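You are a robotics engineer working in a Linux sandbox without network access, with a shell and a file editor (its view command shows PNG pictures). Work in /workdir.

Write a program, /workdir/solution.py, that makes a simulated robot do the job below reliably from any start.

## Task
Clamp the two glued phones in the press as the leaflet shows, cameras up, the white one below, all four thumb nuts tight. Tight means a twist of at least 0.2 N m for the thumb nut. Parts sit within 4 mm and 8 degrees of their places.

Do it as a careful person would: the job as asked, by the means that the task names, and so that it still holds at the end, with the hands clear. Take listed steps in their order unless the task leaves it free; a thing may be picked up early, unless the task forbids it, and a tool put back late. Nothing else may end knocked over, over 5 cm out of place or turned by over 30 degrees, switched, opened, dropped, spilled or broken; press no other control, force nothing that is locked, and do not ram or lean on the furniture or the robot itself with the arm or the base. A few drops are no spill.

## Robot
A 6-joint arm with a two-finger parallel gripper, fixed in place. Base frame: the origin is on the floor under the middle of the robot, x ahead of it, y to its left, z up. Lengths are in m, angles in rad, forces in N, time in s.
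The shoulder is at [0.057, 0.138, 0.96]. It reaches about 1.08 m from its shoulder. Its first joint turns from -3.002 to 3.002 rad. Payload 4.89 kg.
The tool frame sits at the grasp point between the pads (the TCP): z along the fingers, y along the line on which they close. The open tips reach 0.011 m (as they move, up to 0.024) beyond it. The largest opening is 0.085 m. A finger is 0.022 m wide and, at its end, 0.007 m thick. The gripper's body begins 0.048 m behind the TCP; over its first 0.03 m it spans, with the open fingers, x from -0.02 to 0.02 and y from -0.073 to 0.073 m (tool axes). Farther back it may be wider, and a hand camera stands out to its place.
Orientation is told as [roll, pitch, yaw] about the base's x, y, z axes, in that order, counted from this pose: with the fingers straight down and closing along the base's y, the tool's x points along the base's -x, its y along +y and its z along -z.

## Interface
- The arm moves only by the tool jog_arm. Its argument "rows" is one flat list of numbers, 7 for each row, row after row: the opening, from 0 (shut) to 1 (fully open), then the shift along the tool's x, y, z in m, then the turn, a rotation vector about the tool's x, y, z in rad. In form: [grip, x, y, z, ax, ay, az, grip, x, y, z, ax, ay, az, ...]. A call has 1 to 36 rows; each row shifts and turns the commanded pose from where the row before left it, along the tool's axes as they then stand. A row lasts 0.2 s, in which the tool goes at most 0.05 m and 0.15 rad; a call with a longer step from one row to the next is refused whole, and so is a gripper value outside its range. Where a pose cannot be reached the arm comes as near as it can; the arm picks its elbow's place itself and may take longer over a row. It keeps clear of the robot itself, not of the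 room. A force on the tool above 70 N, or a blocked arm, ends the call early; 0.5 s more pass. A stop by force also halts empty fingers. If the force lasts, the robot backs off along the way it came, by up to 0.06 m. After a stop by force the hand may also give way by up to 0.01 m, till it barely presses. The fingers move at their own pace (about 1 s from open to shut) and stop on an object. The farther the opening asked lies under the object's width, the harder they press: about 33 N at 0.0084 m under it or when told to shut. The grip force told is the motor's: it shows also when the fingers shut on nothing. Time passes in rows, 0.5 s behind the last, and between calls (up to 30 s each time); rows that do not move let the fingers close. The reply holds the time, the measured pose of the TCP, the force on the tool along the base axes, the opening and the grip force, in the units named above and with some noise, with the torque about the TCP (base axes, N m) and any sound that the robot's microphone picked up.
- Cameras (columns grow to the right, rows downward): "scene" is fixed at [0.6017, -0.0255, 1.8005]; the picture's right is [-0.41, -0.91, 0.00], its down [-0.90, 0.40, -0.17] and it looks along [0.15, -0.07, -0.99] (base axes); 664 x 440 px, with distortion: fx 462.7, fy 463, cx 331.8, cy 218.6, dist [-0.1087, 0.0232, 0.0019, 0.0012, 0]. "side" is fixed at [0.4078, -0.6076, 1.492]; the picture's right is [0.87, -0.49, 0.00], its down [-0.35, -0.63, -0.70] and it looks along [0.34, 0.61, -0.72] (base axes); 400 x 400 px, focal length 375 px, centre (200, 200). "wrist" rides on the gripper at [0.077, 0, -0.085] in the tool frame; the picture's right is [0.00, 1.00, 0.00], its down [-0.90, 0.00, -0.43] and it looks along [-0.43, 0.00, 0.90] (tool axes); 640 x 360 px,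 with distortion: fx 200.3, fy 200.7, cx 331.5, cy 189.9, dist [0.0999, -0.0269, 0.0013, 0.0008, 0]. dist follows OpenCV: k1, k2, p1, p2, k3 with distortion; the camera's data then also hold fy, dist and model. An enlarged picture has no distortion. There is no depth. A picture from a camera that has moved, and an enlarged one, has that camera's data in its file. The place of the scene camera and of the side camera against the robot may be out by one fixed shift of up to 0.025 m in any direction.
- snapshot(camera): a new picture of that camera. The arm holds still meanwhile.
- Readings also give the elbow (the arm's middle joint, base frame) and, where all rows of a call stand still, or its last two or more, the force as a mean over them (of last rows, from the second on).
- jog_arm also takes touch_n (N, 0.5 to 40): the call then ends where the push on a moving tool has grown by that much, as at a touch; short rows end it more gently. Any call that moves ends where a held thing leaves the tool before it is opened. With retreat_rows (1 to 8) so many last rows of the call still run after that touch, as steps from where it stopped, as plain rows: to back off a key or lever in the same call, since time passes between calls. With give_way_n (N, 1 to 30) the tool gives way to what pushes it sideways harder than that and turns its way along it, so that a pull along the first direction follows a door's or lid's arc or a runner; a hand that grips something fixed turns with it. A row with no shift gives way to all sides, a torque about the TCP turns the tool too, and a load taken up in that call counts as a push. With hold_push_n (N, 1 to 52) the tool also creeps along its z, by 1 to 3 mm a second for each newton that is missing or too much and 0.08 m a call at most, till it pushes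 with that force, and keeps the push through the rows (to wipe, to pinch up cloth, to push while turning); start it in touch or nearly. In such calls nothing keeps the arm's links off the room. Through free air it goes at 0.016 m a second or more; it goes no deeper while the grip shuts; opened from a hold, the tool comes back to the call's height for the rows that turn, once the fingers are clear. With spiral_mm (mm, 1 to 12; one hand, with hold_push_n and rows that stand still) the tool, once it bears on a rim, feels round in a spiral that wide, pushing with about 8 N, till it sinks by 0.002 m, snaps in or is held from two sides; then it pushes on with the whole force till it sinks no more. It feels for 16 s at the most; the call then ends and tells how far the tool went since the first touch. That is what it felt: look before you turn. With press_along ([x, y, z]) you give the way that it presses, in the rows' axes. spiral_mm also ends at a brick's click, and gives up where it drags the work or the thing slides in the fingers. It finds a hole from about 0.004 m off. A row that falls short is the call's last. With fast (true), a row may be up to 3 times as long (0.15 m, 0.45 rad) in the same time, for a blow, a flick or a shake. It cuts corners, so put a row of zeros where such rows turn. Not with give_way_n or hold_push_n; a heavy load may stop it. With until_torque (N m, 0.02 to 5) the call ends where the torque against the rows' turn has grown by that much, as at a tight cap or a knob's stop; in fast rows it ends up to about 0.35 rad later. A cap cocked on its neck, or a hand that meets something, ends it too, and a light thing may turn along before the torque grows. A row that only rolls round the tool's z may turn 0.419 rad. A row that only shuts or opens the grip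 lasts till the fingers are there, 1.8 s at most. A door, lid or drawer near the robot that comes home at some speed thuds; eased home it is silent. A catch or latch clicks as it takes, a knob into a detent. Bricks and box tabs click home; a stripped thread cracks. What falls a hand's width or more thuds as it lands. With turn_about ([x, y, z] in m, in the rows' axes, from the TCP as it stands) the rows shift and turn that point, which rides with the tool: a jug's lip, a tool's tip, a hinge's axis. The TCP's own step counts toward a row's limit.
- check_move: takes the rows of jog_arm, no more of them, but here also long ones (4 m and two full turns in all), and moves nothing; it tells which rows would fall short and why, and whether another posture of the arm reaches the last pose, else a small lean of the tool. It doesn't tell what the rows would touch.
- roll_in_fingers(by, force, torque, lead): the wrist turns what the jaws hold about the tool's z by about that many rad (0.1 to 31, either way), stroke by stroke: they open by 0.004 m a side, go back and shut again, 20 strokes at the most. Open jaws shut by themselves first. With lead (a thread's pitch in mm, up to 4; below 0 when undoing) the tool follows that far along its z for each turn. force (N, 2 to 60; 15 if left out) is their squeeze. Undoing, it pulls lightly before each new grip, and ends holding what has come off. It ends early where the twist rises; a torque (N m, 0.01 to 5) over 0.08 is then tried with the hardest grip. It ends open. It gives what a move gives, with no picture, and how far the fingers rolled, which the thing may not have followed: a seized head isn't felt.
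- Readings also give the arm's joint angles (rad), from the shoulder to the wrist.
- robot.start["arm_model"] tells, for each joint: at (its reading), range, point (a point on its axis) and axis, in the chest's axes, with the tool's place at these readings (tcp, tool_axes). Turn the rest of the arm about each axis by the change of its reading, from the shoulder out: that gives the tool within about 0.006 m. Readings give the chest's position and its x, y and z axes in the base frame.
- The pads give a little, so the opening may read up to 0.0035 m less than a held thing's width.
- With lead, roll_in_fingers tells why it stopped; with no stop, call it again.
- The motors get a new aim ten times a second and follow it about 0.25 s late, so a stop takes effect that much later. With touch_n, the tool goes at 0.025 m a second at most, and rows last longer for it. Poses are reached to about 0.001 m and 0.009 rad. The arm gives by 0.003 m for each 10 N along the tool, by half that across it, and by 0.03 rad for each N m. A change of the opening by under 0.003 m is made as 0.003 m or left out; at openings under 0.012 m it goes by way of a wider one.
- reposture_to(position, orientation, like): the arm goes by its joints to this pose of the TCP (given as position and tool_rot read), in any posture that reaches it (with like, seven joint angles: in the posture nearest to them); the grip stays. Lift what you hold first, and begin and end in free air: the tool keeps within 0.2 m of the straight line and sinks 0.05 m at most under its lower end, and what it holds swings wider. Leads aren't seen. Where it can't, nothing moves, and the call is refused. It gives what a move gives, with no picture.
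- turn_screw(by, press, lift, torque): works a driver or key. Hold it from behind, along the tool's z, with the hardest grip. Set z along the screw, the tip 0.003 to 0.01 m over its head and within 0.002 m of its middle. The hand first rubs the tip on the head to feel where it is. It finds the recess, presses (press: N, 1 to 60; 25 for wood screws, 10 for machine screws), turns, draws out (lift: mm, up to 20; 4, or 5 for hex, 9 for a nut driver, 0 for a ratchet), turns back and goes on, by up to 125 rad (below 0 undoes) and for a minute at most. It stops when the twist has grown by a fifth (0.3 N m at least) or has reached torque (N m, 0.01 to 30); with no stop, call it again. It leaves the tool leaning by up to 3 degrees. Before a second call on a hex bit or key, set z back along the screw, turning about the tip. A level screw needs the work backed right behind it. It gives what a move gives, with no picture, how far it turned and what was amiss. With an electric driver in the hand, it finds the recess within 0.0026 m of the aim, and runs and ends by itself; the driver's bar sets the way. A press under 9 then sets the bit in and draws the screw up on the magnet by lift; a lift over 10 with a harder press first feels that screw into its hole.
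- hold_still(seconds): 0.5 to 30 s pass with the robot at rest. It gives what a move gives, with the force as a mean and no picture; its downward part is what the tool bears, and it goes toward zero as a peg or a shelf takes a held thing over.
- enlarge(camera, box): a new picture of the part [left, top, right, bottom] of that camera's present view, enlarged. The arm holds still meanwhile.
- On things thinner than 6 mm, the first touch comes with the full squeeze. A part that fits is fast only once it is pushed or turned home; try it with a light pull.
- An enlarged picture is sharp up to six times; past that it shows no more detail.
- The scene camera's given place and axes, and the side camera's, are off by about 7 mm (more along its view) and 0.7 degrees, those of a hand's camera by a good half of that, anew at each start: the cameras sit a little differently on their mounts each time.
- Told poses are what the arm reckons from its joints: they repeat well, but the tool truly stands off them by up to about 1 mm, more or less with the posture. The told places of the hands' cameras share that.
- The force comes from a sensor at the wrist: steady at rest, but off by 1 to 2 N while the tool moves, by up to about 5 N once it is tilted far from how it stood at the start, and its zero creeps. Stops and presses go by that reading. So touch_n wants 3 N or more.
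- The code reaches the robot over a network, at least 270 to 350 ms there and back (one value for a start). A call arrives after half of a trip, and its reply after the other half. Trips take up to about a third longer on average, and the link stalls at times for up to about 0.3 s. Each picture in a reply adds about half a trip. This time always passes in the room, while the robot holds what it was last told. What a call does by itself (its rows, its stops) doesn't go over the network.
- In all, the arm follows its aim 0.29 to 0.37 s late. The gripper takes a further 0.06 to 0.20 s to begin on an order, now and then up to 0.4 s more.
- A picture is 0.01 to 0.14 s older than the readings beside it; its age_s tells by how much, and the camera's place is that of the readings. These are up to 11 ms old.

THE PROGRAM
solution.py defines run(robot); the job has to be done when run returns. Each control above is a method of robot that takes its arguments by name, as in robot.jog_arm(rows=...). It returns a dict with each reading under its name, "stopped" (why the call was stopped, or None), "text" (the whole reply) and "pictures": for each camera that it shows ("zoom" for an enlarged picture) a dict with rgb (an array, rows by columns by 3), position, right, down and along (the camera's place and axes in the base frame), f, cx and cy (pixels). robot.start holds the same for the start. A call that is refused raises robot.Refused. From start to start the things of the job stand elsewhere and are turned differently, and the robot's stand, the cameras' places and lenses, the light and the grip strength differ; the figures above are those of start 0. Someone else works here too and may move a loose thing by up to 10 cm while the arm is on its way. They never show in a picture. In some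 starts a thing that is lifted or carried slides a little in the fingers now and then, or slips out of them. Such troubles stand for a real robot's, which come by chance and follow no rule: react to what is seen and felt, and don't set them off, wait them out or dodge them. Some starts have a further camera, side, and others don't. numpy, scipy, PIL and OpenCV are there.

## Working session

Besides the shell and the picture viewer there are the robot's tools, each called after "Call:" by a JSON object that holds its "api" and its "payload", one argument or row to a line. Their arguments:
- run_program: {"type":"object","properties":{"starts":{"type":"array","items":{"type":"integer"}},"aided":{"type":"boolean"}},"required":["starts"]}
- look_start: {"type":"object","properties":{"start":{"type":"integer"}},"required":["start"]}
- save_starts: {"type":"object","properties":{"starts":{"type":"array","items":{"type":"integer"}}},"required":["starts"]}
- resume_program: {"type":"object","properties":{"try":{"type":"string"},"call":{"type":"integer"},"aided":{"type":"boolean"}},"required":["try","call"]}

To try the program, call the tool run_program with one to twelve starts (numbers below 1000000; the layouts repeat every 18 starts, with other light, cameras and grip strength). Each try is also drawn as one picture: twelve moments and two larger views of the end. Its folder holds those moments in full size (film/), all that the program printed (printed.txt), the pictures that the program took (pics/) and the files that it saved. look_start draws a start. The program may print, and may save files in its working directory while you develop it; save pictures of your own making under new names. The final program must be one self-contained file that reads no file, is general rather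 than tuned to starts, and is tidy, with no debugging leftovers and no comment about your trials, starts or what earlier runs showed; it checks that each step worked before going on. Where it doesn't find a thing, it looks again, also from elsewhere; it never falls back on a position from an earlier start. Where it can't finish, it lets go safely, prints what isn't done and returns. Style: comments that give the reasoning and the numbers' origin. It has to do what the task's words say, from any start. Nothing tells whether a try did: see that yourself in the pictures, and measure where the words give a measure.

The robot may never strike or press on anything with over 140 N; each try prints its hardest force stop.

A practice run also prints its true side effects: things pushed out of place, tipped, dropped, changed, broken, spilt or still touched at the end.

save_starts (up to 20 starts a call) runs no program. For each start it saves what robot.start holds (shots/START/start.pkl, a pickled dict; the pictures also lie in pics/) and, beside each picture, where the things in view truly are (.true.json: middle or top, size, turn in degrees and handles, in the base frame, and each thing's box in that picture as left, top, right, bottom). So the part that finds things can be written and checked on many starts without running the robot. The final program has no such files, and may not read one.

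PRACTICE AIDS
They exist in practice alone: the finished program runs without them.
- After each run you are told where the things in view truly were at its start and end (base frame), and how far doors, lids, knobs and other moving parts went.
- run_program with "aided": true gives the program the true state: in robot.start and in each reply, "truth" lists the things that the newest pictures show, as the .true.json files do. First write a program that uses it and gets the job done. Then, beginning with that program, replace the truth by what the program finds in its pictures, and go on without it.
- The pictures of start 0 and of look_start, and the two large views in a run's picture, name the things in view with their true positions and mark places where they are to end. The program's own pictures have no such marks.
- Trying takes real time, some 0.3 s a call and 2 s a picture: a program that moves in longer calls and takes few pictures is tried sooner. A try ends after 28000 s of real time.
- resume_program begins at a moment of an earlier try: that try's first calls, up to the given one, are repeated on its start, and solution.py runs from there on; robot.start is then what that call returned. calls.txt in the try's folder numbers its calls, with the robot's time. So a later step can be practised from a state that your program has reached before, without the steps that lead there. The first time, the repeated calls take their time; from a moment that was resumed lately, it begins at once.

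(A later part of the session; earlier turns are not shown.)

```bash
cd /workdir && ls runs/043_start110/film | head -20; ls runs/043_start110/pics | head -8; ls runs/043_start110/pics | wc -l; cat mont.py; python3 - <<'E'
import glob,re
for d in sorted(glob.glob('runs/043_start*')):
    L=[l.split() for l in open(d+'/calls.txt')]
    L=[(int(l[0]),float(l[1]),l[3]) for l in L if len(l)>=4]
    names=[l[2] for l in L]
    s=''.join({'jog_arm':'j','enlarge':'e','snapshot':'s','hold_still':'h','check_move':'c','reposture_to':'r'}.get(n,'?') for n in names)
    print(d,len(L),L[-1][1])
    print(s)
E
```

```text
00_0s.png
01_44s.png
02_96s.png
03_151s.png
04_241s.png
05_376s.png
06_582s.png
07_721s.png
08_889s.png
09_1101s.png
10_1360s.png
11_1603s.png
000_scene.json
000_scene.png
000_side.json
000_side.png
000_wrist.json
000_wrist.png
002_scene.json
002_scene.png
248
import sys,cv2,numpy as np
# mont.py out cols scale files...
out=sys.argv[1];cols=int(sys.argv[2]);sc=float(sys.argv[3])
ims=[cv2.imread(f) for f in sys.argv[4:]]
ims=[cv2.resize(i,None,fx=sc,fy=sc,interpolation=cv2.INTER_CUBIC if sc>1 else cv2.INTER_AREA) for i in ims]
h=max(i.shape[0] for i in ims);w=max(i.shape[1] for i in ims)
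rows=(len(ims)+cols-1)//cols
M=np.zeros((rows*h,cols*w,3),np.uint8)
for k,i in enumerate(ims):
    y,x=k//cols*h,k%cols*w
    M[y:y+i.shape[0],x:x+i.shape[1]]=i
    cv2.putText(M,'/'.join(sys.argv[4+k].split('/')[-3::2]) ,(x+3,y+12),0,0.4,(0,255,255),1)
cv2.imwrite(out,M)
runs/043_start110 800 1602.5
jsjsejejejejejjjjhjjeeeesjejejjjjjejjjjjjjjjjejejejjjjjejjjjejejejjjjjejjjjejejejjjjjejjjjjjjejejjjjjejjjjjjjejejjjjjjjjjejejejejejjejejejejejjjjjjjjjjjejejejejejjjjjjjjjjjjjjejejejejejjjjjjjejjjjejejejejejjjjjejjjjjjjjjjejejejjjjjjjjejejejejejjjjjjjejjjjejejejejjjejejejejejjjjjjjejjjjjjjjjjejejejjjjjejjjjejjjjejjjjejjjjjjjjjjejjjjejejejejejjjjjjejjjjejejejjjjjejjjjjjejejejjjjjejjjjjjejejejjjjjejjjjjjjjjjejejejjjjjjejjjjjjjjjjjjjjjjjjjjjjjjjjjjjjjjjjjjjjjjjjjjjejejejjjjjjejjjjjjjjjjjjjjjjjjjjjjjjjjjjjjjjjjjejejejjjjjjejjjjjjjjjjjjjjjjjjjjjjjjjjjjjjjjjjjjjejejejjjjjejjjjjjjjjjjjjjjjjjjjjjjjjjjjjjjjjjjjjjjjjejjjjjjjjjjjjjjjjjjjjjjjjjjjjjjjjjjjjjjjjjjjjjjjjjjjjjjjjjjjjjjjjjjjjjjjjjjjjjjjjjjjjjjjjjjjjjjjjjjjjjjjjjjjjjjjjjjjjjjjjjjjjjjjjjjjjjjjjjjjjjjjjjjjjjjjjjjjjjjjjjjjjjjjjjjjjjjjjjjjjjjjjjj
runs/043_start111 614 1267.4
jsjsejejejejejjjjhjjeeeesjejejjjjjejjjjjjjjejejejjjjjejjjjjjejejejjjjjejjjjjjjjejejejjjjjejjjjejejejjjjjejjjjjjejejejjjjjejjjjejejjejjjjjejjjjejejejjjjjejjjjjjejejejjjjjjejjjjejejejjjjjejjjjjjjjjjejejejjjjjejjjjjejejejjjjjjejjjjejejejjjjjjejjjjjjjjjjjjjjjjjjjjjjjjjjjjjjjjjjjejejejjjjjjejjjjjjjjjjjjjjjjjjjjjjjjjjjjjjjjjjjjjjjejejejjjjjejjjjjjjjjjjjjjjjjjjjjjjjjjjjjjjjjjjejejejjjjjejjjjjjjjjjjjjjjjjjjjjjjjjjjjjjjjjjjejjjjjjjjjjjjjjjjjjjjjjjjjjjjjjjjjjjjjjjjjjjjjjjjjjjjjjjjjjjjjjjjjjjjjjjjjjjjjjjjjjjjjjjjjjjjjjjjjjjjjjjjjjjjjjjjjjjjjjjjjjjjjjjjjjjjjjjjjjjjjjjjjjjjjjjjjjjjjjjjjjjjjjjjjjjjjjjjjjjjjjjjjjjjjjjjjjj
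runs/043_start113 605 1178.8
jsjsejejejejejjjjhjjeeeesjejejjjjjejjjjejejejjjjjejjjjejejejjjjjejjjjejejejjjjjejjjjjjejejejjjjjejjjjjjjjejejejjjjjejjjjejejejjjjjejjjjejejejjjjjejjjjejejejjjjjjejjjjejejejjjjjejjjjejejjejjjjjejjjjjjjjejejejjjjjejjjjjjejejejjjjjjejjjjjjjjjjjjjjjjjjjjjjjjjjjjjjjjjjjjjjjejejejjjjjjejjjjjjjjjjjjjjjjjjjjjjjjjjjjjjjjjjjejejejjjjjejjjjjjjjjjjjjjjjjjjjjjjjjjjjjjjjjjjejejejjjjjejjjjjjjjjjjjjjjjjjjjjjjjjjjjjjjjjjjjjjjjjejjjjjjjjjjjjjjjjjjjjjjjjjjjjjjjjjjjjjjjjjjjjjjjjjjjjjjjjjjjjjjjjjjjjjjjjjjjjjjjjjjjjjjjjjjjjjjjjjjjjjjjjjjjjjjjjjjjjjjjjjjjjjjjjjjjjjjjjjjjjjjjjjjjjjjjjjjjjjjjjjjjjjjjjjjjjjjjjjjjjjjjjjjjjjj
runs/043_start115 654 1316.5
jsjsejejejejejjjjhjjeeeesjejejjjjjejjjjjjjjejejejjjjjejjjjejejejjjjjejjjjjjejejejjjjjejjjjejjjjjjjjejejejejejjjjjejjjjjjejejejjjjjejjjjjjjjejejejjjjjejjjjejejejjjjjejjjjejejejjjjjjejjjjjjejjejejjjjjjejjjjejejejjjjjejjjjejjejejjjjjejjjjejjejejjjjjjejjjjjjjjjejjjjjjjejjjjjjjjjjjjjjjjjjjjjjjjjjjjjjjjjjjjjjjjjejejejjjjjjejjjjjjjjjjjjjjjjjjjjjjjjjjjjjjjjjjjjjjjjjjjjjejejejjjjjejjjjjjjjjjjjjjjjjjjjjjjjjjjjjjjjjjjejejejjjjjejjjjjjjjjjjjjjjjjjjjjjjjjjjjjjjjjjjejjjjjjjjjjjjjjjjjjjjjjjjjjjjjjjjjjjjjjjjjjjjjjjjjjjjjjjjjjjjjjjjjjjjjjjjjjjjjjjjjjjjjjjjjjjjjjjjjjjjjjjjjjjjjjjjjjjjjjjjjjjjjjjjjjjjjjjjjjjjjjjjjjjjjjjjjjjjjjjjjjjjjjjjjjjjjjjjjjjjjjjjjjjjjjjjjjjjj
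runs/043_start116 613 1269.5
jsjsejejejejejjjjhjjeeeesjejejjjjjejjjjejejejjjjjejjjjjjejejejjjjjejjjjejejejjjejejejejejjjjjjjejjjjejejjejjjjjejjjjejejejjjjjejjjjjjejejjejjjjjejjjjejejejjjjjejjjjjjjjjjejejejjjjjejjjjejejejjjjjejjjjjjjjejjejejjjjjejjjjejjejjejjjjjejjjjjejejejjjjjjejjjjjjjjjjjjjjjjjjjjjjjjjjjjjjjjjjjjjjjejejejjjjjjejjjjjjjjjjjjjjjjjjjjjjjjjjjjjjjjjjjjjejejejjjjjejjjjjjjjjjjjjjjjjjjjjjjjjjjjjjjjjjjejejejjjjjejjjjjjjjjjjjjjjjjjjjjjjjjjjjjjjjjjjjjejjjjjjjjjjjjjjjjjjjjjjjjjjjjjjjjjjjjjjjjjjjjjjjjjjjjjjjjjjjjjjjjjjjjjjjjjjjjjjjjjjjjjjjjjjjjjjjjjjjjjjjjjjjjjjjjjjjjjjjjjjjjjjjjjjjjjjjjjjjjjjjjjjjjjjjjjjjjjjjjjjjjjjjjjjjjjjjjjjjj
runs/043_start118 619 1211.7
jsjsejejejejejjjjhjjeeeesjejejjjjjejjjjjejejejjjjjejjjjjjjjjjejejjejjjjjejjjjjjjjjjejejejjjjjejjjjjjejejejjjjjejjjjejejejjjjjejjjjjjjjejejejjjjjejjjjejejejjjjjejjjjejejejjjjjjejjjjejejejjjjjjejjjjjjjjejjejejjjjjjejjjjjjejejejjjjjejjjjjjejjejejjjjjjejjjjjjjjjjjjjjjjjjjjjjjjjjjjjjjjjjjejejejjjjjjejjjjjjjjjjjjjjjjjjjjjjjjjjjjjjjjjjjjjjjejejejjjjjjejjjjjjjjjjjjjjjjjjjjjjjjjjjjjjjjjjjejejejjjjjejjjjjjjjjjjjjjjjjjjjjjjjjjjjjjjjjjjejjjjjjjjjjjjjjjjjjjjjjjjjjjjjjjjjjjjjjjjjjjjjjjjjjjjjjjjjjjjjjjjjjjjjjjjjjjjjjjjjjjjjjjjjjjjjjjjjjjjjjjjjjjjjjjjjjjjjjjjjjjjjjjjjjjjjjjjjjjjjjjjjjjjjjjjjjjjjjjjjjjjjjjjjjjjjjjjjjjjjjjjjjjjjj
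runs/043_start119 625 1238.3
jsjsejejejejejjjjhjjeeeesjejejjjjjejjjjjjjjejejejjjjjejjjjejejejjjjjejjjjjjjjejejejjjjjejjjjejejejjjjjejjjjejejejjjjjejjjjejejjejjjjjejjjjejejejjjjjjjjejejejejejjjjjjjejjjjejejejejejjjjjjejjjjejejejjjjjejjjjejejejjjjjejjjjejjejejjjjjejjjjjjjjejejejjjjjjejjjjjjjjjjjjjjjjjjjjjjjjjjjjjjjjjjjejejejjjjjejjjjjjjjjjjjjjjjjjjjjjjjjjjjjjjjjjjjjejejejjjjjejjjjjjjjjjjjjjjjjjjjjjjjjjjjjjjjjjjejejejjjjjejjjjjjjjjjjjjjjjjjjjjjjjjjjjjjjjjjjejjjjjjjjjjjjjjjjjjjjjjjjjjjjjjjjjjjjjjjjjjjjjjjjjjjjjjjjjjjjjjjjjjjjjjjjjjjjjjjjjjjjjjjjjjjjjjjjjjjjjjjjjjjjjjjjjjjjjjjjjjjjjjjjjjjjjjjjjjjjjjjjjjjjjjjjjjjjjjjjjjjjjjjjjjjjjjjjjjjjjjjjjjjjjjjjjjj
runs/043_start120 812 1590.1
jsjsejejejejejjjjhjjeeeesjejejjjjjejjjjjjejejejjjjjejjjjjjejejjejjjjjejjjjejejejjjjjejjjjjjjjejejejjjjjejjjjjjejejejjjjjejjjjjjjjjjejejjejjjjjjejjjjejejejjjjjejjjjjjejejejjjjjjejjjjjejejejjjjjjejjjjjjjjjjjejejejjjjjejjjjjejejejjjjjejjjjjjjejejejjjjjjejjjjjjjjjjjjjjjjjjjjjjjjjjjjjjjejejejjjjjejjjjjjjjjjjjjjjjjjjjjjjjjjjjjjjjjejejejjjjjejjjjjjjejjjjjjjejjjjjjjejjjjjjjjjjjjjjjjjjjjjjjjjjjjjjjjjjjjjjjjjejejejjjjjejjjjjjjjjjjjjjjjjjjjjjjjjjjjjjjejjjjjjjjjjjjjjjjjjjjjjjjjjjjjjjjjjjjjjjjjjjjjjjjjjjjjjjjjjjjjjjjjjjjjjjjjjjjjjjjjjjjjjjjjjjjjjjjjjjjjjjjjjjjjjjjjjjjjjjjjjjjjjjjjjjjjjjjjjjjjjjjjjjjjjjjjjjjjjjjjjjjjjjjjjjjjjjjjjjjjjjjjjjjjjjjjjjjjjjjjjjjjjjjjjjjjjjjjjjjjjjjjjjjjjjjjjjjjjjjjjjjjjjjjjjjjjjjjjjjjjjjjjjjjjjjjjjjjjjjjjjjjjjjjjjjjjjjjjjjjjjjjjjjjjjjjjjjjjjjjjjjjjjjjjjjjjjjjjjjjjjjjjjjjjjjjjjjjjjjjjjjjjj
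runs/043_start121 621 1171.9
jsjsejejejejejjjjhjjeeeesjejejjjjjejjjjejejejjjjjejjjjejejejjjjjejjjjejejejjjjjejjjjjjejejejjjjjejjjjjjejejejjjjjejjjjjjjjejejejjjjjejjjjjjejejejjjjjejjjjejejejjjjjejjjjejjejjejjjjjjjjjejejejejejjjjjjjejjjjejejejjjjjejjjjejejjejjjjjejjjjjjjjejejejjjjjjejjjjjjjjjjjjjjjjjjjjjjjjjjjjjjjjjjjejejejjjjjjejjjjjjjjjjjjjjjjjjjjjjjjjjjjjjjjjjjjjjjejejejjjjjejjjjjjjjjjjjjjjjjjjjjjjjjjjjjjjjjjjejejejjjjjejjjjjjjjjjjjjjjjjjjjjjjjjjjjjjjjjjjjjjjejjjjjjjjjjjjjjjjjjjjjjjjjjjjjjjjjjjjjjjjjjjjjjjjjjjjjjjjjjjjjjjjjjjjjjjjjjjjjjjjjjjjjjjjjjjjjjjjjjjjjjjjjjjjjjjjjjjjjjjjjjjjjjjjjjjjjjjjjjjjjjjjjjjjjjjjjjjjjjjjjjjjjjjjjjjjjjjjjjjjjjjjj
runs/043_start122 797 1674.8
jsjsejejejejejjjjhjjeeeesjejejjjjjejjjjejejejjjjjejjjjjjjjejejejjjjjjjjejejejejejjjjjjjejjjjjjjjejejejejejjjjjejjjjjjejejejjjjjejjjjjjjjjjejejejjjjjejjjjjjjjejejjejjjjjejjjjjjejejejjjjjejjjjjjejjjjejejejejejjjjjjejjjjjejejjejjjjjjjjjejejejejejjejejejejejjjjjjjejjjjjejejejjjjjejjjjjejejjejjjjjejjjjjjjjjjejejejjjjjjejjjjjjjjjjjjjjjjjjjjjjjjjjjjjjjjjjjjjjjejejejjjjjjejjjjjjjejjjjjjjejejjjjjjejjjjjjjejejjjjjejjjjjjjjjjjjjjjjjjjjjjjjjjjjjjjjjjjjjjjjjejejejjjjjejjjjjjjejjjjjjjjjjjjjjjjjjjjjjjjjjjjjjjjjjjjjjjjjejejejjjjjjjjejejejejejjjjjjjjjjjjjjjejejejejejjjjjjjjejjjjjjjjjjjjjjjjjjjjjjjjjjjjjjjjjjjjjejjjjjjjjjjjjjjjjjjjjjjjjjjjjjjjjjjjjjjjjjjjjjjjjjjjjjjjjjjjjjjjjjjjjjjjjjjjjjjjjjjjjjjjjjjjjjjjjjjjjjjjjjjjjjjjjjjjjjjjjjjjjjjjjjjjjjjjjjjjjjjjjjjjjjjjjjjjjjjjjjjjjjjjjjjjjjjjjjjjjjjjjjjjjjjjjjjj
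runs/043_start130 613 1195.0
jsjsejejejejejjjjhjjeeeesjejejjjjjejjjjejejejjjjjejjjjejejejjjjjejjjjjjjjjjejejejjjejejejejejjjjjjjejjjjjjejejejjjjjejjjjejejejjjjjejjjjejejejjjjjejjjjejejejjjjjejjjjjjjjejejejjjjjjejjjjejejejjjjjejjjjejejejjjjjjejjjjjjjjejejjejjjjjejjjjjejejejjjjjjejjjjjjjjjjjjjjjjjjjjjjjjjjjjjjjjjjjejejejjjjjjejjjjjjjjjjjjjjjjjjjjjjjjjjjjjjjjjjjjjejejejjjjjejjjjjjjjjjjjjjjjjjjjjjjjjjjjjjjjjjjejejejjjjjejjjjjjjjjjjjjjjjjjjjjjjjjjjjjjjjjjjjjjjejjjjjjjjjjjjjjjjjjjjjjjjjjjjjjjjjjjjjjjjjjjjjjjjjjjjjjjjjjjjjjjjjjjjjjjjjjjjjjjjjjjjjjjjjjjjjjjjjjjjjjjjjjjjjjjjjjjjjjjjjjjjjjjjjjjjjjjjjjjjjjjjjjjjjjjjjjjjjjjjjjjjjjjjjjjjjjjjjjjjjj
runs/043_start132 835 1655.9
jsjsejejejejejjjjhjjeeeesjejejjjjjejjjjejejejjjjjejjjjejejejjjjjejjjjjjejejejjjjjejjjjjjjjejejjejjjjjjjjjejejejejejjjjjjjjjjjjjjejejejejejjjjjjjejjjjejejejejejjjjjejjjjejejjjejejejejjjjjjjjejejejejejjejejjjjjjjjjjejejejejejjejejejjjjjjjjejejejejejjjjjjjejjjjejejejjjjjejjjjjjejejejjjjjjejjjjjjejejejjjjjejjjjjejejjejjjjjejjjjjjejejejjjjjejjjjejejejjjjjjejjjjjjjjjjjjjjjjjjjjjjjjjjjjjjjjjjjjjjjejejejjjjjjejjjjjjjjjjjjjjjjjjjjjjjjjjjjjjjjjjjejejejjjjjejjjjjjjjjjjjjjjjjjjjjjjjjjjjjjjjjjjejejejjjjjejjjjjjjjjjjjjjjjjjjjjjjjjjjjjjjjjjjjjejjjjjjjjjjjjjjjjjjjjjjjjjjjjjjjjjjjjjjjjjjjjjjjjjjjjjjjjjjjjjjjjjjjjjjjjjjjjjjjjjjjjjjjjjjjjjjjjjjjjjjjjjjjjjjjjjjjjjjjjjjjjjjjjjjjjjjjjjjjjjjjjjjjjjjjjjjjjjjjjjjjjjjjjjjjjjjjjjjjjjjjjjjjjjjjjjjjjjjjjjjjjjjjjjjjjjjjjjjjjjjjjjjjjjjjjjjjjjjjjjjjjjjjjjjjjjjjjjjjjjjjjjjjjjjjjjjjjjjjjjjjjjjjjjjjjjjjjjjjj
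```

View /workdir/runs/043_start110/film.png

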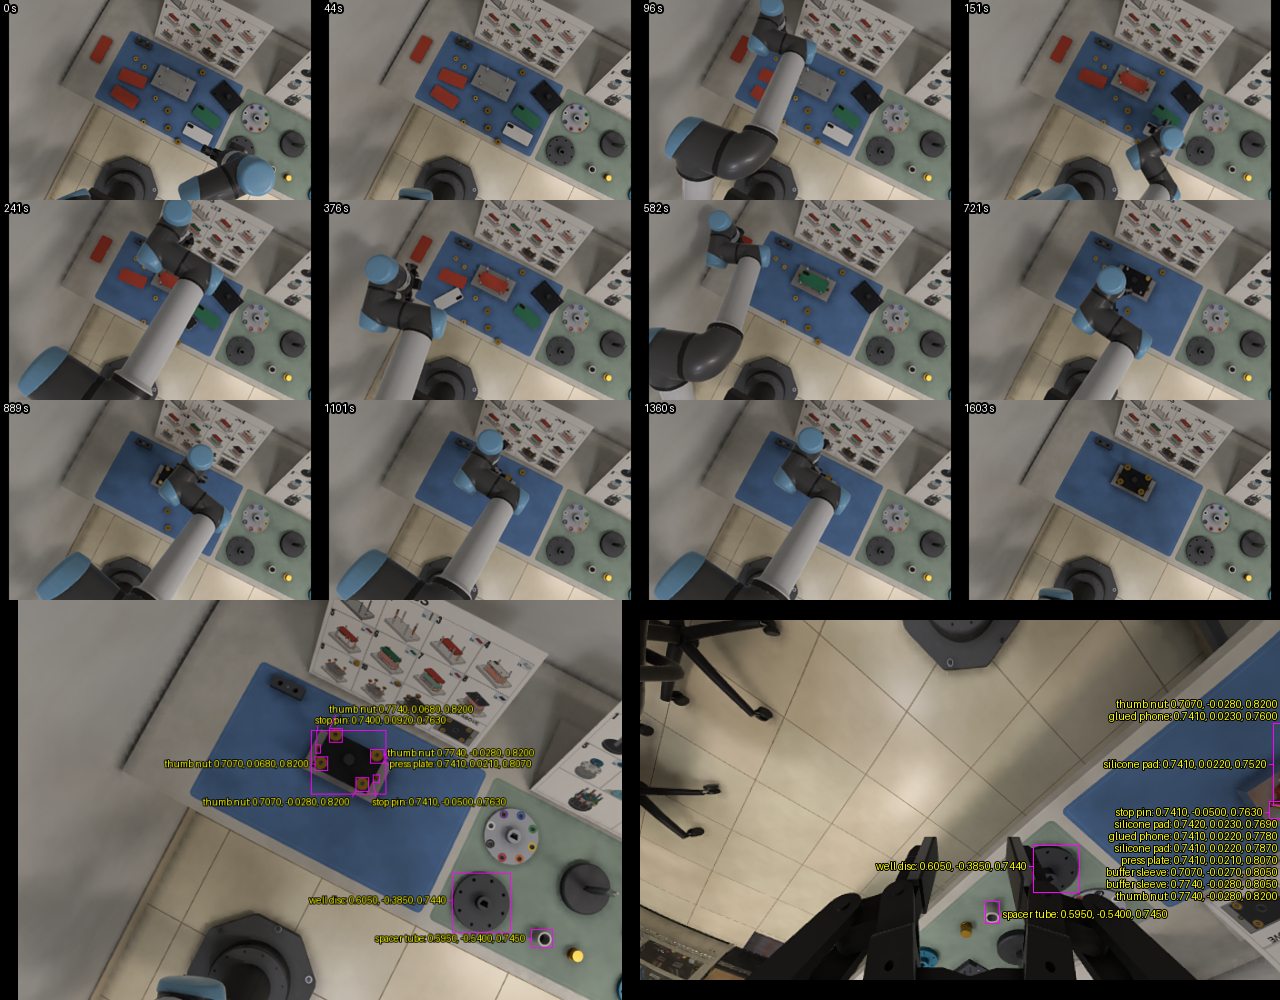

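```bash
cd /workdir && grep -n "def \|^class " solution.py | sed -n 60,200p
```

```text
475:def largest_patch(mask):
480:def mat_pixels(view):
485:def tint_share(view, kind, frame):
494:def tint_map(views, tint, centre, half, cell):
508:def patches(views, kind, centre, half):
537:def refine(view, kind, frame, leeway, depth=1 * MM):
551:def find(views, kind, centre, half, depth=2 * MM):
564:def blots(views, kind, centre, half):
575:def lens_end(view, frame):
584:def best_view(views, frame):
588:def mat_corners(views, press):
595:def adjust(press, sights, depth):
599:    def misses(x):
617:class Space:
623:    def __init__(self, views, kind, spot, known, solids, mat):
637:    def seen_in(self, view, kind, known, mat):
655:    def mean_over(self, points, places, axes):
661:    def likely_poses(self, kind):
668:        def score(places, axes):
696:    def likeness_of(self, part):
700:def stances(kind, rough, level):
717:def plausibility(part, level, solids, askew):
727:def make_out(views, space, kind, seats):
729:    def weigh(frame, lift, tilt, seated=False):
781:def tip_reach(opening):
786:def hand_pose(position, yaw, lean=(0, 0, 0)):
790:def yaw_and_lean(hand):
797:def hand_lean(hand):
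801:def backed(hand, distance):
806:class Arm:
809:    def __init__(self, robot):
824:    def measured(self):
828:    def downward(self):
832:    def wrist(self, hand):
842:    def posture(self, hand):
849:    def recline(self, hand):
856:    def is_cramped(self, hand):
867:    def bearing(self, point):
871:    def within_reach(self, hand):
880:    def send(self, poses, **guards):
898:    def follow(self):
908:    def is_at(self, hand):
913:    def path(self, start, goal, step=36 * MM):
930:    def move(self, goal, step=36 * MM, rest=0, **guards):
934:    def settle(self, goal, point):
945:    def grip(self, opening, **guards):
949:    def pause(self, seconds):
953:    def width(self):
970:def finger_sections(width):
980:def hand_cloud(width):
995:def clearances(points, solids):
1006:def grasps(part):
1028:def pinches(kind):
1046:def grasps_anyhow(part):
1079:def rests(part, width):
1102:def pushes(points, way, spacing):
1116:def drags(part):
1142:class Camera:
1145:    def __init__(self, robot, name):
1152:    def snapshot(self):
1156:    def balance(self, view):
1163:    def pixels(self, points, told=None):
1166:    def enlarge(self, pixels):
1177:class Bench:
1180:    def __init__(self, robot):
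1198:    def holds(self):
1202:    def has_dropped(self):
1205:    def burden(self):
1210:    def carry_height(self):
1214:    def aloft(self, hand, height=None):
1219:    def go(self, hand, step=36 * MM, floor=None):
1237:    def rise(self):
1246:    def travel(self, hand, height=None):
1253:    def route(self, start, goal):
1255:        def in_front(hand):
1260:        def room_by(stops):
1270:    def park(self, towards):
1277:    def solids(self, but=None):
1284:    def gaps(self, hand, points, solids):
1289:    def room(self, poses, solids):
1293:    def off_mat(self, points):
1298:    def overhangs(self, points, solids):
1302:    def strain(self, option, solids, target, load):
1325:    def best(self, options, around=None, load=None):
1342:    def look(self, points, margin):
1354:    def hand_in(self, view):
1358:    def spot_press(self):
1375:    def facing_robot(self, press):
1380:    def calibrate(self):
1404:    def approach_press(self, spotted):
1418:    def feel_top(self, press):
1431:    def missing(self, kind):
1435:    def known(self):
1439:    def in_work_area(self, point):
1443:    def overview(self):
1452:    def survey(self):
1476:    def find_leaflet(self):
1490:    def forget(self, part):
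1495:    def rack_seats(self):
1498:    def search(self, kind, seats):
1519:    def likely_spots(self, kind):
1537:    def examine(self, kind, spot, seats):
1577:def turns(kind):
1582:def is_seated(part, seat):
1591:class Job(Bench):
1594:    def __init__(self, robot):
1601:    def assemble(self):
1620:    def mount(self, kind, seats):
1640:    def fitted(self, kind):
1643:    def left_to_do(self):
1648:    def withdraw(self):
1661:    def choose(self, kind, seats):
1671:    def plan_grasp(self, part):
1673:        def repeats(hand):
1684:    def sight(self, part, leeway):
1698:    def overlook(self, part, grasp):
1711:    def fetch(self, part):
1734:    def retrieve(self, part):
1749:    def come_down(self, hand):
1754:    def shove(self, part):
1770:    def slides(self, part):
1782:    def free_ways(self, part, count):
1793:    def stand_over(self, option):
1799:    def push(self, start, way, distance):
1805:    def drag(self, start, way, distance):
1813:    def take_hold(self, part, grasp, approach):
1831:    def pick_up(self, part, grasp, approach):
1843:    def leave_edge(self):
1854:    def lose(self):
1861:    def let_go(self, retreat=0.0):
1870:    def measure_held(self):
1896:    def plan_place(self, seat):
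1909:    def install(self, seat):
1935:    def insert(self, hand, seat):
1937:        def short():
1955:    def confirm(self, kind, seat):
1962:    def check_pins(self):
1984:    def measure_pin(self, seat):
2001:    def free_spots(self, kind):
2012:    def set_aside(self):
2038:    def screwed(self, angle, pitch=THREAD_PITCH):
```

```bash
cd /workdir && sed -n 1490,1960p solution.py
```

```text
    def forget(self, part):
        """Take a part that is not where it was thought to be off the map."""
        self.loose.remove(part)
        self.clue = part.middle()

    def rack_seats(self):
        return [self.rack.frame @ pose(hole) for hole in RACK_HOLES] if self.rack else []

    def search(self, kind, seats):
        """Find a part that is not on the map. Gives whether one was found.

        A part in plain view scores 0.6 and more, a bare spot 0.1. What scores in between is
        half hidden or a look-alike, and is only tried if nothing better shows anywhere.
        """
        seats, found = seats + self.rack_seats() * (kind is PIN), []
        for spot in self.likely_spots(kind):
            self.clue = spot
            score, part = self.examine(kind, spot, seats)
            if score > 0.15 and np.hypot(*(part.middle() - spot)[:2]) > 70 * MM:
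                score, part = self.examine(kind, part.middle(), seats)
            found.append((score, part))
            if score > 0.52:
                break
        score, part = max(found, key=lambda pair: pair[0])
        if score > 0.35:
            self.loose.append(part)
            self.clue = None
        return score > 0.35

    def likely_spots(self, kind):
        """Where it was last, then where the scene camera sees its like, then all over the mat."""
        tried = [self.clue] * (self.clue is not None)
        yield from tried
        views, centre = self.overview(), self.press[:3, 3]
        for view in views:
            view.hide(apply(self.surroundings[-1][0], filling(self.surroundings[-1][1])[0]))
            for part in self.known():
                if part.kind.tint == kind.tint:
                    view.hide(part.cloud(4 * MM))
        spots = [frame[:3, 3] for _, frame in find(views, kind, centre, 0.52)]
        spots = list(filter(self.in_work_area, [*spots, *blots(views, kind, centre, 0.52)]))
        all_over = apply(self.press, list(product((0, -0.22, 0.22), (0.03, -0.14), [0])))
        for spot in [*spots[:5], *all_over]:
            if all(np.hypot(*(spot - other)[:2]) > 50 * MM for other in tried):
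                tried.append(spot)
                yield spot

    def examine(self, kind, spot, seats):
        """Look at a spot from five sides. Gives the likeliest new part there, and its score."""
        spot = np.r_[spot[:2], self.level]
        self.rise()
        self.arm.grip(FULL_OPENING)
        stands = [self.best(
            Option(self.aloft(hand_pose(spot - back * heading(yaw + by), yaw + by)),
                   abs(by) / (6 * DEG) + abs(back - 110 * MM) / (15 * MM), FULL_OPENING)
            for by, back in product(np.array([0, -18, 18]) * DEG, np.arange(-90, 280, 40) * MM))
            for yaw in yaw_of(self.press) + (18 + 72 * np.arange(5)) * DEG]
        views = []
        hands = [stand.hand for stand in stands if stand]
        for hand in sorted(hands, key=lambda hand: self.arm.posture(hand)[2]):
            self.travel(hand)
            views.append(self.look(np.array([spot, spot + 80 * MM * UP]), SEARCH_HALF))
        if len(views) < 2:
            return 0.0, None
        mat = apply(self.press, list(product(*self.mat.T, [0])))
        space = Space(views, kind, spot, self.known(), self.solids(), mat)
        score, part = make_out(views, space, kind, seats)
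        return score, part


# ---------------------------------------------------------------- the job

SQUEEZE = 9 * MM                     # an opening this far under the width gives the full 33 N
STROKE = 2.9                         # the last joint's angle at each end of a turning stroke
SIDE_FORCE = 2.5                     # the hand yields to a nut: the loose press slides at 10 N
SNUG_TORQUE = 0.12                   # a nut runs free with 0.03 N m
TIGHT_TORQUE = 0.24                  # 0.2 N m is asked for; the rest is for the sensor's error
NOTCHES = 6                          # a nut is felt so often from one of its eight ribs to the next
NOTCH = 45 * DEG / NOTCHES
ROLLING_WAY = 100 * MM               # a round part may roll about as far as it has fallen
SPARE_TRIES = 12                     # for each step of the leaflet
# The parts have about 1 mm of play in the press, and the tool may truly stand 1 mm off. So a
# part that is blocked is measured anew, then tried this far to each side, then to each corner.
RETRIES = in_mm((0, 0, 0), (0, 0, 0), (0, 1, 0), (0, -1, 0), (1, 0, 0), (-1, 0, 0),
                *product((1.3, -1.3), (1.3, -1.3), [0]))


def turns(kind):
    """In how many ways round a part fits its seat."""
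    return 36 if kind.round else 1 if kind in PHONES else 2


def is_seated(part, seat):
    """Has a part that slipped out fallen into its place, or a nut onto its stud?"""
    kind, local = part.kind, inverse(seat) @ part.frame
    twist = wrap(turns(kind) * yaw_of(local)) / turns(kind) * (not kind.round)
    above = STUD_SIZE[2] if kind is NUT else 2 * MM
    return (np.hypot(*local[:2, 3]) < 2.5 * MM and -2 * MM < local[2, 3] < above
            and max(lean_of(local), abs(twist)) < 4 * DEG)


class Job(Bench):
    """The steps of the leaflet."""

    def __init__(self, robot):
        super().__init__(robot)
        self.grasp = None                # the one that holds the held part
        self.tried = []                  # the hand's poses at all grasps so far
        self.knocked = False             # a heavy part may have hit the pins
        self.tight = {}                  # for each nut, as it was last felt

    def assemble(self):
        self.calibrate()
        self.survey()
        self.mount(PIN, [self.press @ pose(hole) for hole in PIN_HOLES])
        height = BASE_SIZE[2]
        for kind in (PAD, WHITE, PAD, GREEN, PAD, PLATE):
            self.mount(kind, [self.press @ flat(0, 0, height)])
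            height += kind.size[2]
        for kind in (SLEEVE, NUT):
            self.mount(kind, [self.press @ flat(*stud, height) for stud in STUDS])
            height += kind.size[2]
        # Crosswise until none turns any more: a nut may go on once the others share its load.
        for _ in range(6):
            turned = [self.tighten(nut) for nut in self.fitted(NUT)]
            if not any(turned):
                break
        if not all(self.tight.values()):
            raise Trouble("a nut did not come tight")

    def mount(self, kind, seats):
        """Fill these seats with parts of a kind, starting anew after each mishap."""
        for _ in range(len(seats) + SPARE_TRIES):
            part = self.choose(kind, seats)
            seats.sort(key=lambda seat: not is_seated(part, seat))
            if not is_seated(part, seats[0]):
                done = self.fetch(part) and self.install(seats[0])
            elif kind is NUT:
                done = self.resume_nut(part, seats[0])
            else:
                self.loose.remove(part)
                done = True
            if done:
                self.mounted.append(Part(kind, seats.pop(0)))
            if self.knocked and not self.missing(kind):
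                self.check_pins()
            if not seats:
                return
        raise Trouble(f"a {kind.name} could not be brought to its place")

    def fitted(self, kind):
        return [part for part in self.mounted if part.kind is kind]

    def left_to_do(self):
        steps = [("fit", KIT[kind] - len(self.fitted(kind)), kind) for kind in KIT]
        steps.append(("tighten", KIT[NUT] - sum(self.tight.values()), NUT))
        return ", ".join(f"{verb} {count} x {kind.name}" for verb, count, kind in steps if count)

    def withdraw(self):
        """Put down whatever is still held, and take the hand away."""
        try:
            if self.holds():
                self.set_aside()
            self.let_go()
            self.park(self.arm.aim[:3, 3] if self.press is None else self.press[:3, 3])
        except (Trouble, self.robot.Refused) as trouble:
            self.arm.grip(self.arm.width() + FINGER_PLAY)
            print(f"The hand has let go, but could not be withdrawn: {trouble}.")

    # ---- taking a part

    def choose(self, kind, seats):
        """The part of a kind to take next: one that has strayed, else the nearest."""
        while self.missing(kind) and self.search(kind, seats):
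            pass
        parts = [part for part in self.loose if part.kind is kind]
        if not parts:
            raise Trouble(f"no {kind.name} is to be found")
        shoulder = pose(self.arm.shoulder)
        return min(parts, key=lambda part: (not part.strayed, apart(part.frame, shoulder)))

    def plan_grasp(self, part):
        """The best grasp, and rather not one that has been tried before."""
        def repeats(hand):
            return any(np.abs(hand - other).max() < 0.3 and apart(hand, other) < 12 * MM
                       for other in nearby)

        nearby = [hand for hand in self.tried if np.linalg.norm(hand[:3, 3] - part.middle()) < 0.1]
        options = list(grasps(part)) if lean_of(part.frame) < 1 * DEG else []
        if part.strayed:
            options += [option._replace(cost=option.cost + 5) for option in grasps_anyhow(part)]
        return self.best((option._replace(cost=option.cost + 12 * repeats(option.hand))
                          for option in options), around=part)

    def sight(self, part, leeway):
        """Measure a part where it is expected. Gives whether it is there."""
        kind = part.kind
        view = self.look(part.outline(), leeway * (1.5 if kind.round else 3.5))
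        frame, score = refine(view, kind, part.frame, leeway, 0.5 * MM)
        # Pads and sleeves fit to 0.85 and more; glare hides a part of the others' edges.
        if score < (0.7 if kind in (PAD, SLEEVE) else 0.5):
            self.forget(part)
            return False
        frame[2, 3] = part.frame[2, 3]
        part.frame = frame
        part.note_lens(view)
        return True

    def overlook(self, part, grasp):
        """A place over the mat, where nothing tall stands, from which a part is seen."""
        local = apply(inverse(self.press), part.frame[:3, 3])
        local[:2] = np.clip(local[:2], self.mat[0] - [0, 0.1], self.mat[1] - [0, 20 * MM])
        hand = self.aloft(hand_pose(apply(self.press, local), 0))
        way = part.frame[:2, 3] - hand[:2, 3]
        yaw = self.arm.bearing(hand[:3, 3]) if grasp is None else yaw_and_lean(grasp.hand)[0]
        if np.linalg.norm(way) > 30 * MM:
            yaw = np.arctan2(way[1], way[0])
        hand = hand_pose(hand[:3, 3], yaw)
        last = self.arm.posture(hand)[2]
        return hand @ flat(0, 0, 0, np.clip(last, -ROLL_LIMIT, ROLL_LIMIT) - last)

    def fetch(self, part):
        """Pick up a part. It may have been moved meanwhile, so it is sighted on the way down."""
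        if part.strayed:
            return self.retrieve(part)
        self.rise()
        self.arm.opening = part.kind.width + FINGER_PLAY
        self.travel(self.overlook(part, self.plan_grasp(part)))
        if not self.sight(part, 12 * MM):
            return False
        grasp = self.plan_grasp(part)
        if grasp is None:
            self.shove(part)
            return False
        self.come_down(raised(grasp.hand, 38 * MM))
        before = part.frame
        if not self.sight(part, 5 * MM):
            return False
        if apart(before, part.frame) > 4 * MM or angle_between(before, part.frame) > 4 * DEG:
            return False
        grasp = grasp._replace(hand=part.frame @ inverse(before) @ grasp.hand)
        self.go(raised(grasp.hand, 22 * MM))
        return self.pick_up(part, grasp, [grasp.hand])

    def retrieve(self, part):
        """Pick up a part that a search has just measured, however it lies."""
        grasp = self.plan_grasp(part)
        if grasp is None:
            self.shove(part)
            return False
        start = self.arm.within_reach(backed(grasp.hand, 35 * MM))
        self.arm.opening = grasp.width + FINGER_PLAY
        try:
            self.travel(start)
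        except OutOfReach:
            self.tried.append(grasp.hand)
            return False
        return self.pick_up(part, grasp, [start, grasp.hand])

    def come_down(self, hand):
        if apart(hand, self.arm.aim) > 15 * MM or angle_between(hand, self.arm.aim) > 45 * DEG:
            self.travel(hand)
        self.go(hand)

    def shove(self, part):
        """Slide a part that is out of reach or hemmed in to where it can be gripped."""
        before = part.frame
        for slide, start, way, distance in self.slides(part):
            part.frame = shifted(before, way * distance)
            end = start._replace(hand=shifted(start.hand, way * distance))
            grasp = self.best([end], around=part) and self.plan_grasp(part)
            if grasp and self.arm.posture(grasp.hand)[0] > 30 * MM:
                self.stand_over(start)
                slide(start.hand, way, distance)
                if part.strayed:
                    self.forget(part)
                return
            part.frame = before
        raise Trouble(f"there is no room to grip a {part.kind.name}")

    def slides(self, part):
        """A part can be pushed from behind or, where no finger fits there, dragged by its top."""
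        points = part.cloud()
        for way, distance in self.free_ways(part, 12 if part.kind.round else 4):
            # Two fingers apart push it straight.
            spacing = round(0.35 * np.ptp(points @ np.cross(UP, way)), 3) * (not part.kind.round)
            if start := self.best(pushes(points, way, spacing)):
                yield self.push, start, way, distance
        if start := self.best(drags(part), around=part):
            for way, distance in self.free_ways(part, 12):
                yield self.drag, start, way, distance

    def free_ways(self, part, count):
        """Along which of so many directions, and how far, a part meets nothing on its way."""
        points, others = part.cloud(), self.solids(but=part)
        least = np.minimum(clearances(points, others).min(1) - 0.5 * MM, 3 * MM)
        yaws = yaw_of(part.frame) + np.arange(count) * 2 * np.pi / count
        for distance, way in product(in_mm(30, 50, 70, 90, 110, 150, 190), map(heading, yaws)):
            sweep = np.vstack([points + way * gone for gone in np.linspace(8 * MM, distance, 10)])
            if ((clearances(sweep, others).min(1) >= least).all()
                    and self.off_mat(points + way * distance) <= max(self.off_mat(points), 0)):
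                yield way, distance

    def stand_over(self, option):
        self.rise()
        self.arm.opening = option.width
        self.travel(option.hand)
        self.go(raised(option.hand, 38 * MM))

    def push(self, start, way, distance):
        """Come down behind a thing and push it gently along."""
        if not self.arm.move(start, step=5 * MM, touch_n=7):
            self.arm.move(shifted(start, way * (distance + PUSH_GAP)), step=5 * MM, touch_n=12)
        self.go(shifted(self.arm.aim, -5 * MM * way))

    def drag(self, start, way, distance):
        """Press on a flat part and draw it along: it clings more to the fingers than the bench."""
        arm = self.arm
        if arm.move(raised(start, -4 * MM), step=4 * MM, touch_n=4):
            arm.move(shifted(arm.aim, way * distance), step=3 * MM,
                     hold_push_n=7, press_along=arm.downward())
        self.go(raised(arm.aim, 10 * MM))

    def take_hold(self, part, grasp, approach):
        """Feel the way in through the poses of `approach` and grip. Gives whether it holds."""
        arm, kind = self.arm, part.kind
        self.tried.append(grasp.hand)
        if any(arm.move(hand, step=5 * MM, touch_n=7) for hand in approach):
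            self.go(backed(arm.aim, 20 * MM))
            self.forget(part)
            return False
        arm.grip(grasp.width - SQUEEZE if grasp.square else 0)
        # The fingers centre and square the part; only the hand's other errors stay with it.
        error = change(arm.measured(), grasp.hand) * [1, 0, 1, 0, 1, 0]
        self.loose.remove(part)
        self.held, part.frame = part, nudge(error) @ inverse(grasp.hand) @ part.frame
        if kind.reversible and part.frame[2, 2] > 0:
            part.frame = kind.turned_over(part.frame)
        self.grasp = grasp._replace(square=grasp.square and abs(arm.width() - grasp.width) < 4 * MM)
        return self.holds() or self.lose()

    def pick_up(self, part, grasp, approach):
        if not self.take_hold(part, grasp, approach):
            return False
        # One that has strayed may be wedged, and is not to be torn out.
        if part.strayed and self.arm.move(raised(self.arm.aim, 35 * MM), step=5 * MM, touch_n=25):
            return self.lose()
        if part.kind.round:
            self.leave_edge()
        if self.holds():
            self.rise()
        return self.holds() or self.lose()

    def leave_edge(self):
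        """Lift the held part on a slant, away from the bench's edge over which it could roll."""
        low = raised(self.arm.aim, NUT.size[2] + 5 * MM)
        _, y, _ = apply(inverse(self.press) @ low, self.held.middle())
        inward = self.mat[0, 1] + ROLLING_WAY - y
        high = shifted(self.aloft(low), inward * self.press[:3, 1])
        if inward > 0 and self.room(self.arm.path(low, high, 10 * MM), self.solids()) > 2 * MM:
            self.go(low)
            if self.holds():
                self.go(high, step=25 * MM)

    def lose(self):
        """Give up the held part: where it is now has to be found out."""
        self.clue = apply(self.arm.measured(), self.held.middle())
        self.knocked |= not self.held.kind.round
        self.let_go()
        return False

    def let_go(self, retreat=0.0):
        self.arm.grip(max(self.arm.width(), self.grasp.width if self.held else 0) + FINGER_PLAY)
        self.held = None
        if retreat:
            self.go(backed(self.arm.aim, retreat), step=15 * MM)
        self.rise()

    # ---- placing a part

    def measure_held(self):
        """Look how the part sits in the fingers now. Gives whether it was made out."""
        part, kind = self.held, self.held.kind
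        shape = SQUEEZED_PAD if kind is PAD else kind
        margin = 6 * MM if kind.round else 15 * MM
        view = self.look(apply(self.arm.measured(), part.outline()), margin)
        hand = self.hand_in(view)
        expected, pivot = hand @ part.frame, hand @ pose((0, 0, tip_reach(kind.width) - 5 * MM))
        yaw = 0 if kind.round else 0.05
        slide = 8 * MM if kind.round else 20 * MM
        frame, share = fit([view], shape, expected, [slide, 1 * MM, 4 * MM, 0.01, 0.2, yaw], pivot,
                           grid(x=(-slide, slide, 1 * MM), z=(-3 * MM, 9 * MM, 1.5 * MM),
                                pitch=(-0.48, 0.48, 0.04)))
        # A small part's distance shows poorly, a ribbed nut's least of all. So unless the part
        # has plainly slid, its depth in the fingers is taken to be the same as before.
        spread = [1 * MM, 1 * MM, 0.2 * MM, 0.005, 0.01, yaw]
        steady, steady_share = fit([view], shape, expected, spread, pivot)
        if steady_share > share - (0.2 if kind is NUT else 0.06):
            frame, share = steady, steady_share
        if share < 0.4:
            return False
        part.frame = inverse(hand) @ frame
        part.note_lens(view, hand)
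        part.frame[1, 3] = 0             # the fingers centre it better than the camera measures
        return True

    def plan_place(self, seat):
        """The hand's pose that puts the held part on a seat, in any turn that suits the part."""
        part, kind = self.held, self.held.kind
        hands = [seat @ flat(0, 0, 0, yaw) @ inverse(part.frame)
                 for yaw in np.linspace(0, 2 * np.pi, turns(kind), endpoint=False)]
        # A nut has to turn about the tool's axis, and the first stroke is to be a long one.
        off_axis = hand_lean(hands[0]) > 3 * DEG or abs(part.frame[0, 3]) > 2.5 * MM
        if not self.grasp.square or kind is NUT and off_axis:
            return None
        place = self.best(Option(hand, 3 * self.arm.posture(hand)[2] * (kind is NUT), kind.width)
                          for hand in hands)
        return place and place.hand

    def install(self, seat):
        """Bring the held part to its seat and let go. Gives whether it is there."""
        kind = self.held.kind
        for offset in RETRIES:
            hand = self.plan_place(seat)
            if hand is None:
                break
            self.travel(hand)
            if not self.holds():
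                return self.lose()
            if not self.measure_held():
                break
            hand = self.plan_place(seat @ pose(offset))
            if hand is None:
                break
            if angle_between(hand, self.arm.aim) > 15 * DEG:
                self.travel(hand)
            if self.insert(hand, seat):
                self.let_go()
                return self.confirm(kind, seat)
            if not self.holds():
                return self.lose()
            self.knocked |= not kind.round
        self.set_aside()
        return False

    def insert(self, hand, seat):
        """Lower the held part into the press. Gives whether it has come home."""
        def short():
            return (arm.measured() - hand)[2, 3]

        arm, kind = self.arm, self.held.kind
        mouth = self.level + (BASE_SIZE[2] if kind is PIN else STUD_SIZE[2]) - seat[2, 3]
        if self.holds():
            arm.settle(raised(hand, mouth + 5 * MM), self.held.frame[:3, 3])
        if not self.holds():
            return False
        if kind is NUT:
            return self.start_nut(raised(hand, mouth)) and self.run_nut_down(seat)
        # A flat part that catches by one end turns in the fingers at about 5 N; the round
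        # ones need more to ride in over their chamfers.
        arm.move(raised(hand, -1.5 * MM), step=4 * MM, touch_n=10 if kind.round else 4)
        if kind.round and self.holds() and short() > mouth - 4 * MM:
            arm.send([arm.aim] * 2, hold_push_n=10, spiral_mm=2.5, press_along=arm.downward())
        return self.holds() and short() < 3.5 * MM

    def confirm(self, kind, seat):
        """Has a part stayed on its seat as the hand went away?"""
        share = tint_share(self.look(apply(seat, kind.body), 10 * MM), kind, seat)
        if share < 0.3:
            self.clue = seat[:3, 3]
        return share >= 0.3
```

```bash
cd /workdir && python3 - <<'E'
import glob,re
for d in sorted(glob.glob('runs/043_start*')):
    L=[l.split() for l in open(d+'/calls.txt')]
    L=[(int(l[0]),float(l[1]),l[3]) for l in L if len(l)>=4]
    s=''.join({'jog_arm':'j','enlarge':'e','snapshot':'s','hold_still':'h'}.get(n[2],'?') for n in L)
    out=[]
    for m in re.finditer(r'e(je){3,}',s):
        if m.start()<25: continue
        out.append((L[m.start()][0],L[m.end()-1][0],round(L[m.start()][1]),m.group().count('e')))
    print(d,out)
E
ls runs/043_start110/pics | grep png | tr '\n' ' '; cat runs/043_start110/pics/046_*.json
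```

```text
runs/043_start110 [(122, 130, 227, 5), (133, 141, 254, 5), (153, 161, 304, 5), (176, 184, 366, 5), (197, 205, 416, 5), (235, 243, 486, 5), (256, 262, 531, 4), (266, 274, 551, 5), (334, 342, 672, 5)]
runs/043_start111 []
runs/043_start113 []
runs/043_start115 [(100, 108, 187, 5)]
runs/043_start116 [(80, 88, 150, 5)]
runs/043_start118 []
runs/043_start119 [(152, 160, 288, 5), (173, 181, 332, 5)]
runs/043_start120 []
runs/043_start121 [(186, 194, 314, 5)]
runs/043_start122 [(72, 80, 135, 5), (97, 105, 189, 5), (198, 206, 375, 5), (234, 242, 443, 5), (245, 253, 469, 5), (523, 531, 1100, 5), (547, 555, 1164, 5)]
runs/043_start130 [(84, 92, 148, 5)]
runs/043_start132 [(106, 114, 190, 5), (129, 137, 245, 5), (150, 158, 293, 5), (175, 181, 343, 4), (190, 198, 385, 5), (214, 222, 464, 5), (238, 246, 525, 5)]
000_scene.png 000_side.png 000_wrist.png 002_scene.png 004_wrist.png 005_zoom.png 008_zoom.png 011_zoom.png 014_zoom.png 016_zoom.png 027_zoom.png 028_zoom.png 029_zoom.png 030_zoom.png 031_scene.png 034_zoom.png 036_zoom.png 044_zoom.png 058_zoom.png 060_zoom.png 063_zoom.png 071_zoom.png 077_zoom.png 080_zoom.png 082_zoom.png 090_zoom.png 096_zoom.png 098_zoom.png 101_zoom.png 108_zoom.png 118_zoom.png 120_zoom.png 127_zoom.png 137_zoom.png 139_zoom.png 151_zoom.png 153_zoom.png 155_zoom.png 157_zoom.png 160_zoom.png 163_zoom.png 166_zoom.png 168_zoom.png 170_zoom.png 173_zoom.png 187_zoom.png 189_zoom.png 191_zoom.png 193_zoom.png 195_zoom.png 213_zoom.png 215_zoom.png 217_zoom.png 220_zoom.png 222_zoom.png 231_zoom.png 236_zoom.png 239_zoom.png 241_zoom.png 243_zoom.png 245_zoom.png 252_zoom.png 263_zoom.png 265_zoom.png 268_zoom.png 277_zoom.png 279_zoom.png 281_zoom.png 284_zoom.png 286_zoom.png 294_zoom.png 300_zoom.png 302_zoom.png 304_zoom.png 306_zoom.png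 310_zoom.png 313_zoom.png 315_zoom.png 317_zoom.png 319_zoom.png 328_zoom.png 339_zoom.png 341_zoom.png 344_zoom.png 350_zoom.png 355_zoom.png 360_zoom.png 366_zoom.png 377_zoom.png 382_zoom.png 384_zoom.png 386_zoom.png 389_zoom.png 391_zoom.png 398_zoom.png 403_zoom.png 405_zoom.png 407_zoom.png 414_zoom.png 421_zoom.png 423_zoom.png 425_zoom.png 431_zoom.png 439_zoom.png 441_zoom.png 443_zoom.png 449_zoom.png 460_zoom.png 462_zoom.png 465_zoom.png 472_zoom.png 520_zoom.png 522_zoom.png 524_zoom.png 532_zoom.png 569_zoom.png 571_zoom.png 573_zoom.png 581_zoom.png 620_zoom.png 622_zoom.png 624_zoom.png 631_zoom.png 674_zoom.png cat: 'runs/043_start110/pics/046_*.json': No such file or directory
```

```bash
cd /workdir && cat > searches.py <<'E'
import glob,re,sys,cv2,numpy as np
def rows(d):
    L=[l.split() for l in open(d+'/calls.txt')]
    L=[(int(l[0]),float(l[1]),l[3]) for l in L if len(l)>=4]
    s=''.join({'jog_arm':'j','enlarge':'e','snapshot':'s','hold_still':'h'}.get(n[2],'?') for n in L)
    Z=sorted(glob.glob(d+'/pics/*_zoom.png'),key=lambda f:int(f.split('/')[-1].split('_')[0]))
    T=[l[1] for l in L if l[2]=='enlarge']
    assert len(Z)==len(T),(len(Z),len(T))
    for m in re.finditer(r'e(je){3,}',s):
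        if m.start()<25: continue
        k=s[:m.start()].count('e')
        row=[]
        for i in (k-2,k-1,k,k+2,k+3,k+m.group().count('e')):
            im=cv2.resize(cv2.imread(Z[min(i,len(Z)-1)]),(250,200),interpolation=cv2.INTER_AREA)
            cv2.putText(im,f"{d[-3:]} {T[min(i,len(T)-1)]:.0f}s"+(' S' if k<=i<k+m.group().count('e') else ''),(3,14),0,0.5,(0,255,255),1)
            row.append(im)
        yield np.hstack(row)
out=sys.argv[1]
cv2.imwrite(out,np.vstack([r for n in sys.argv[2:] for r in rows('runs/043_start'+n)]))
E
python3 searches.py s_a.png 115 116 119 121 130; python3 searches.py s_b.png 110; python3 searches.py s_c.png 122; python3 searches.py s_d.png 132
```

```text
(no output)
```

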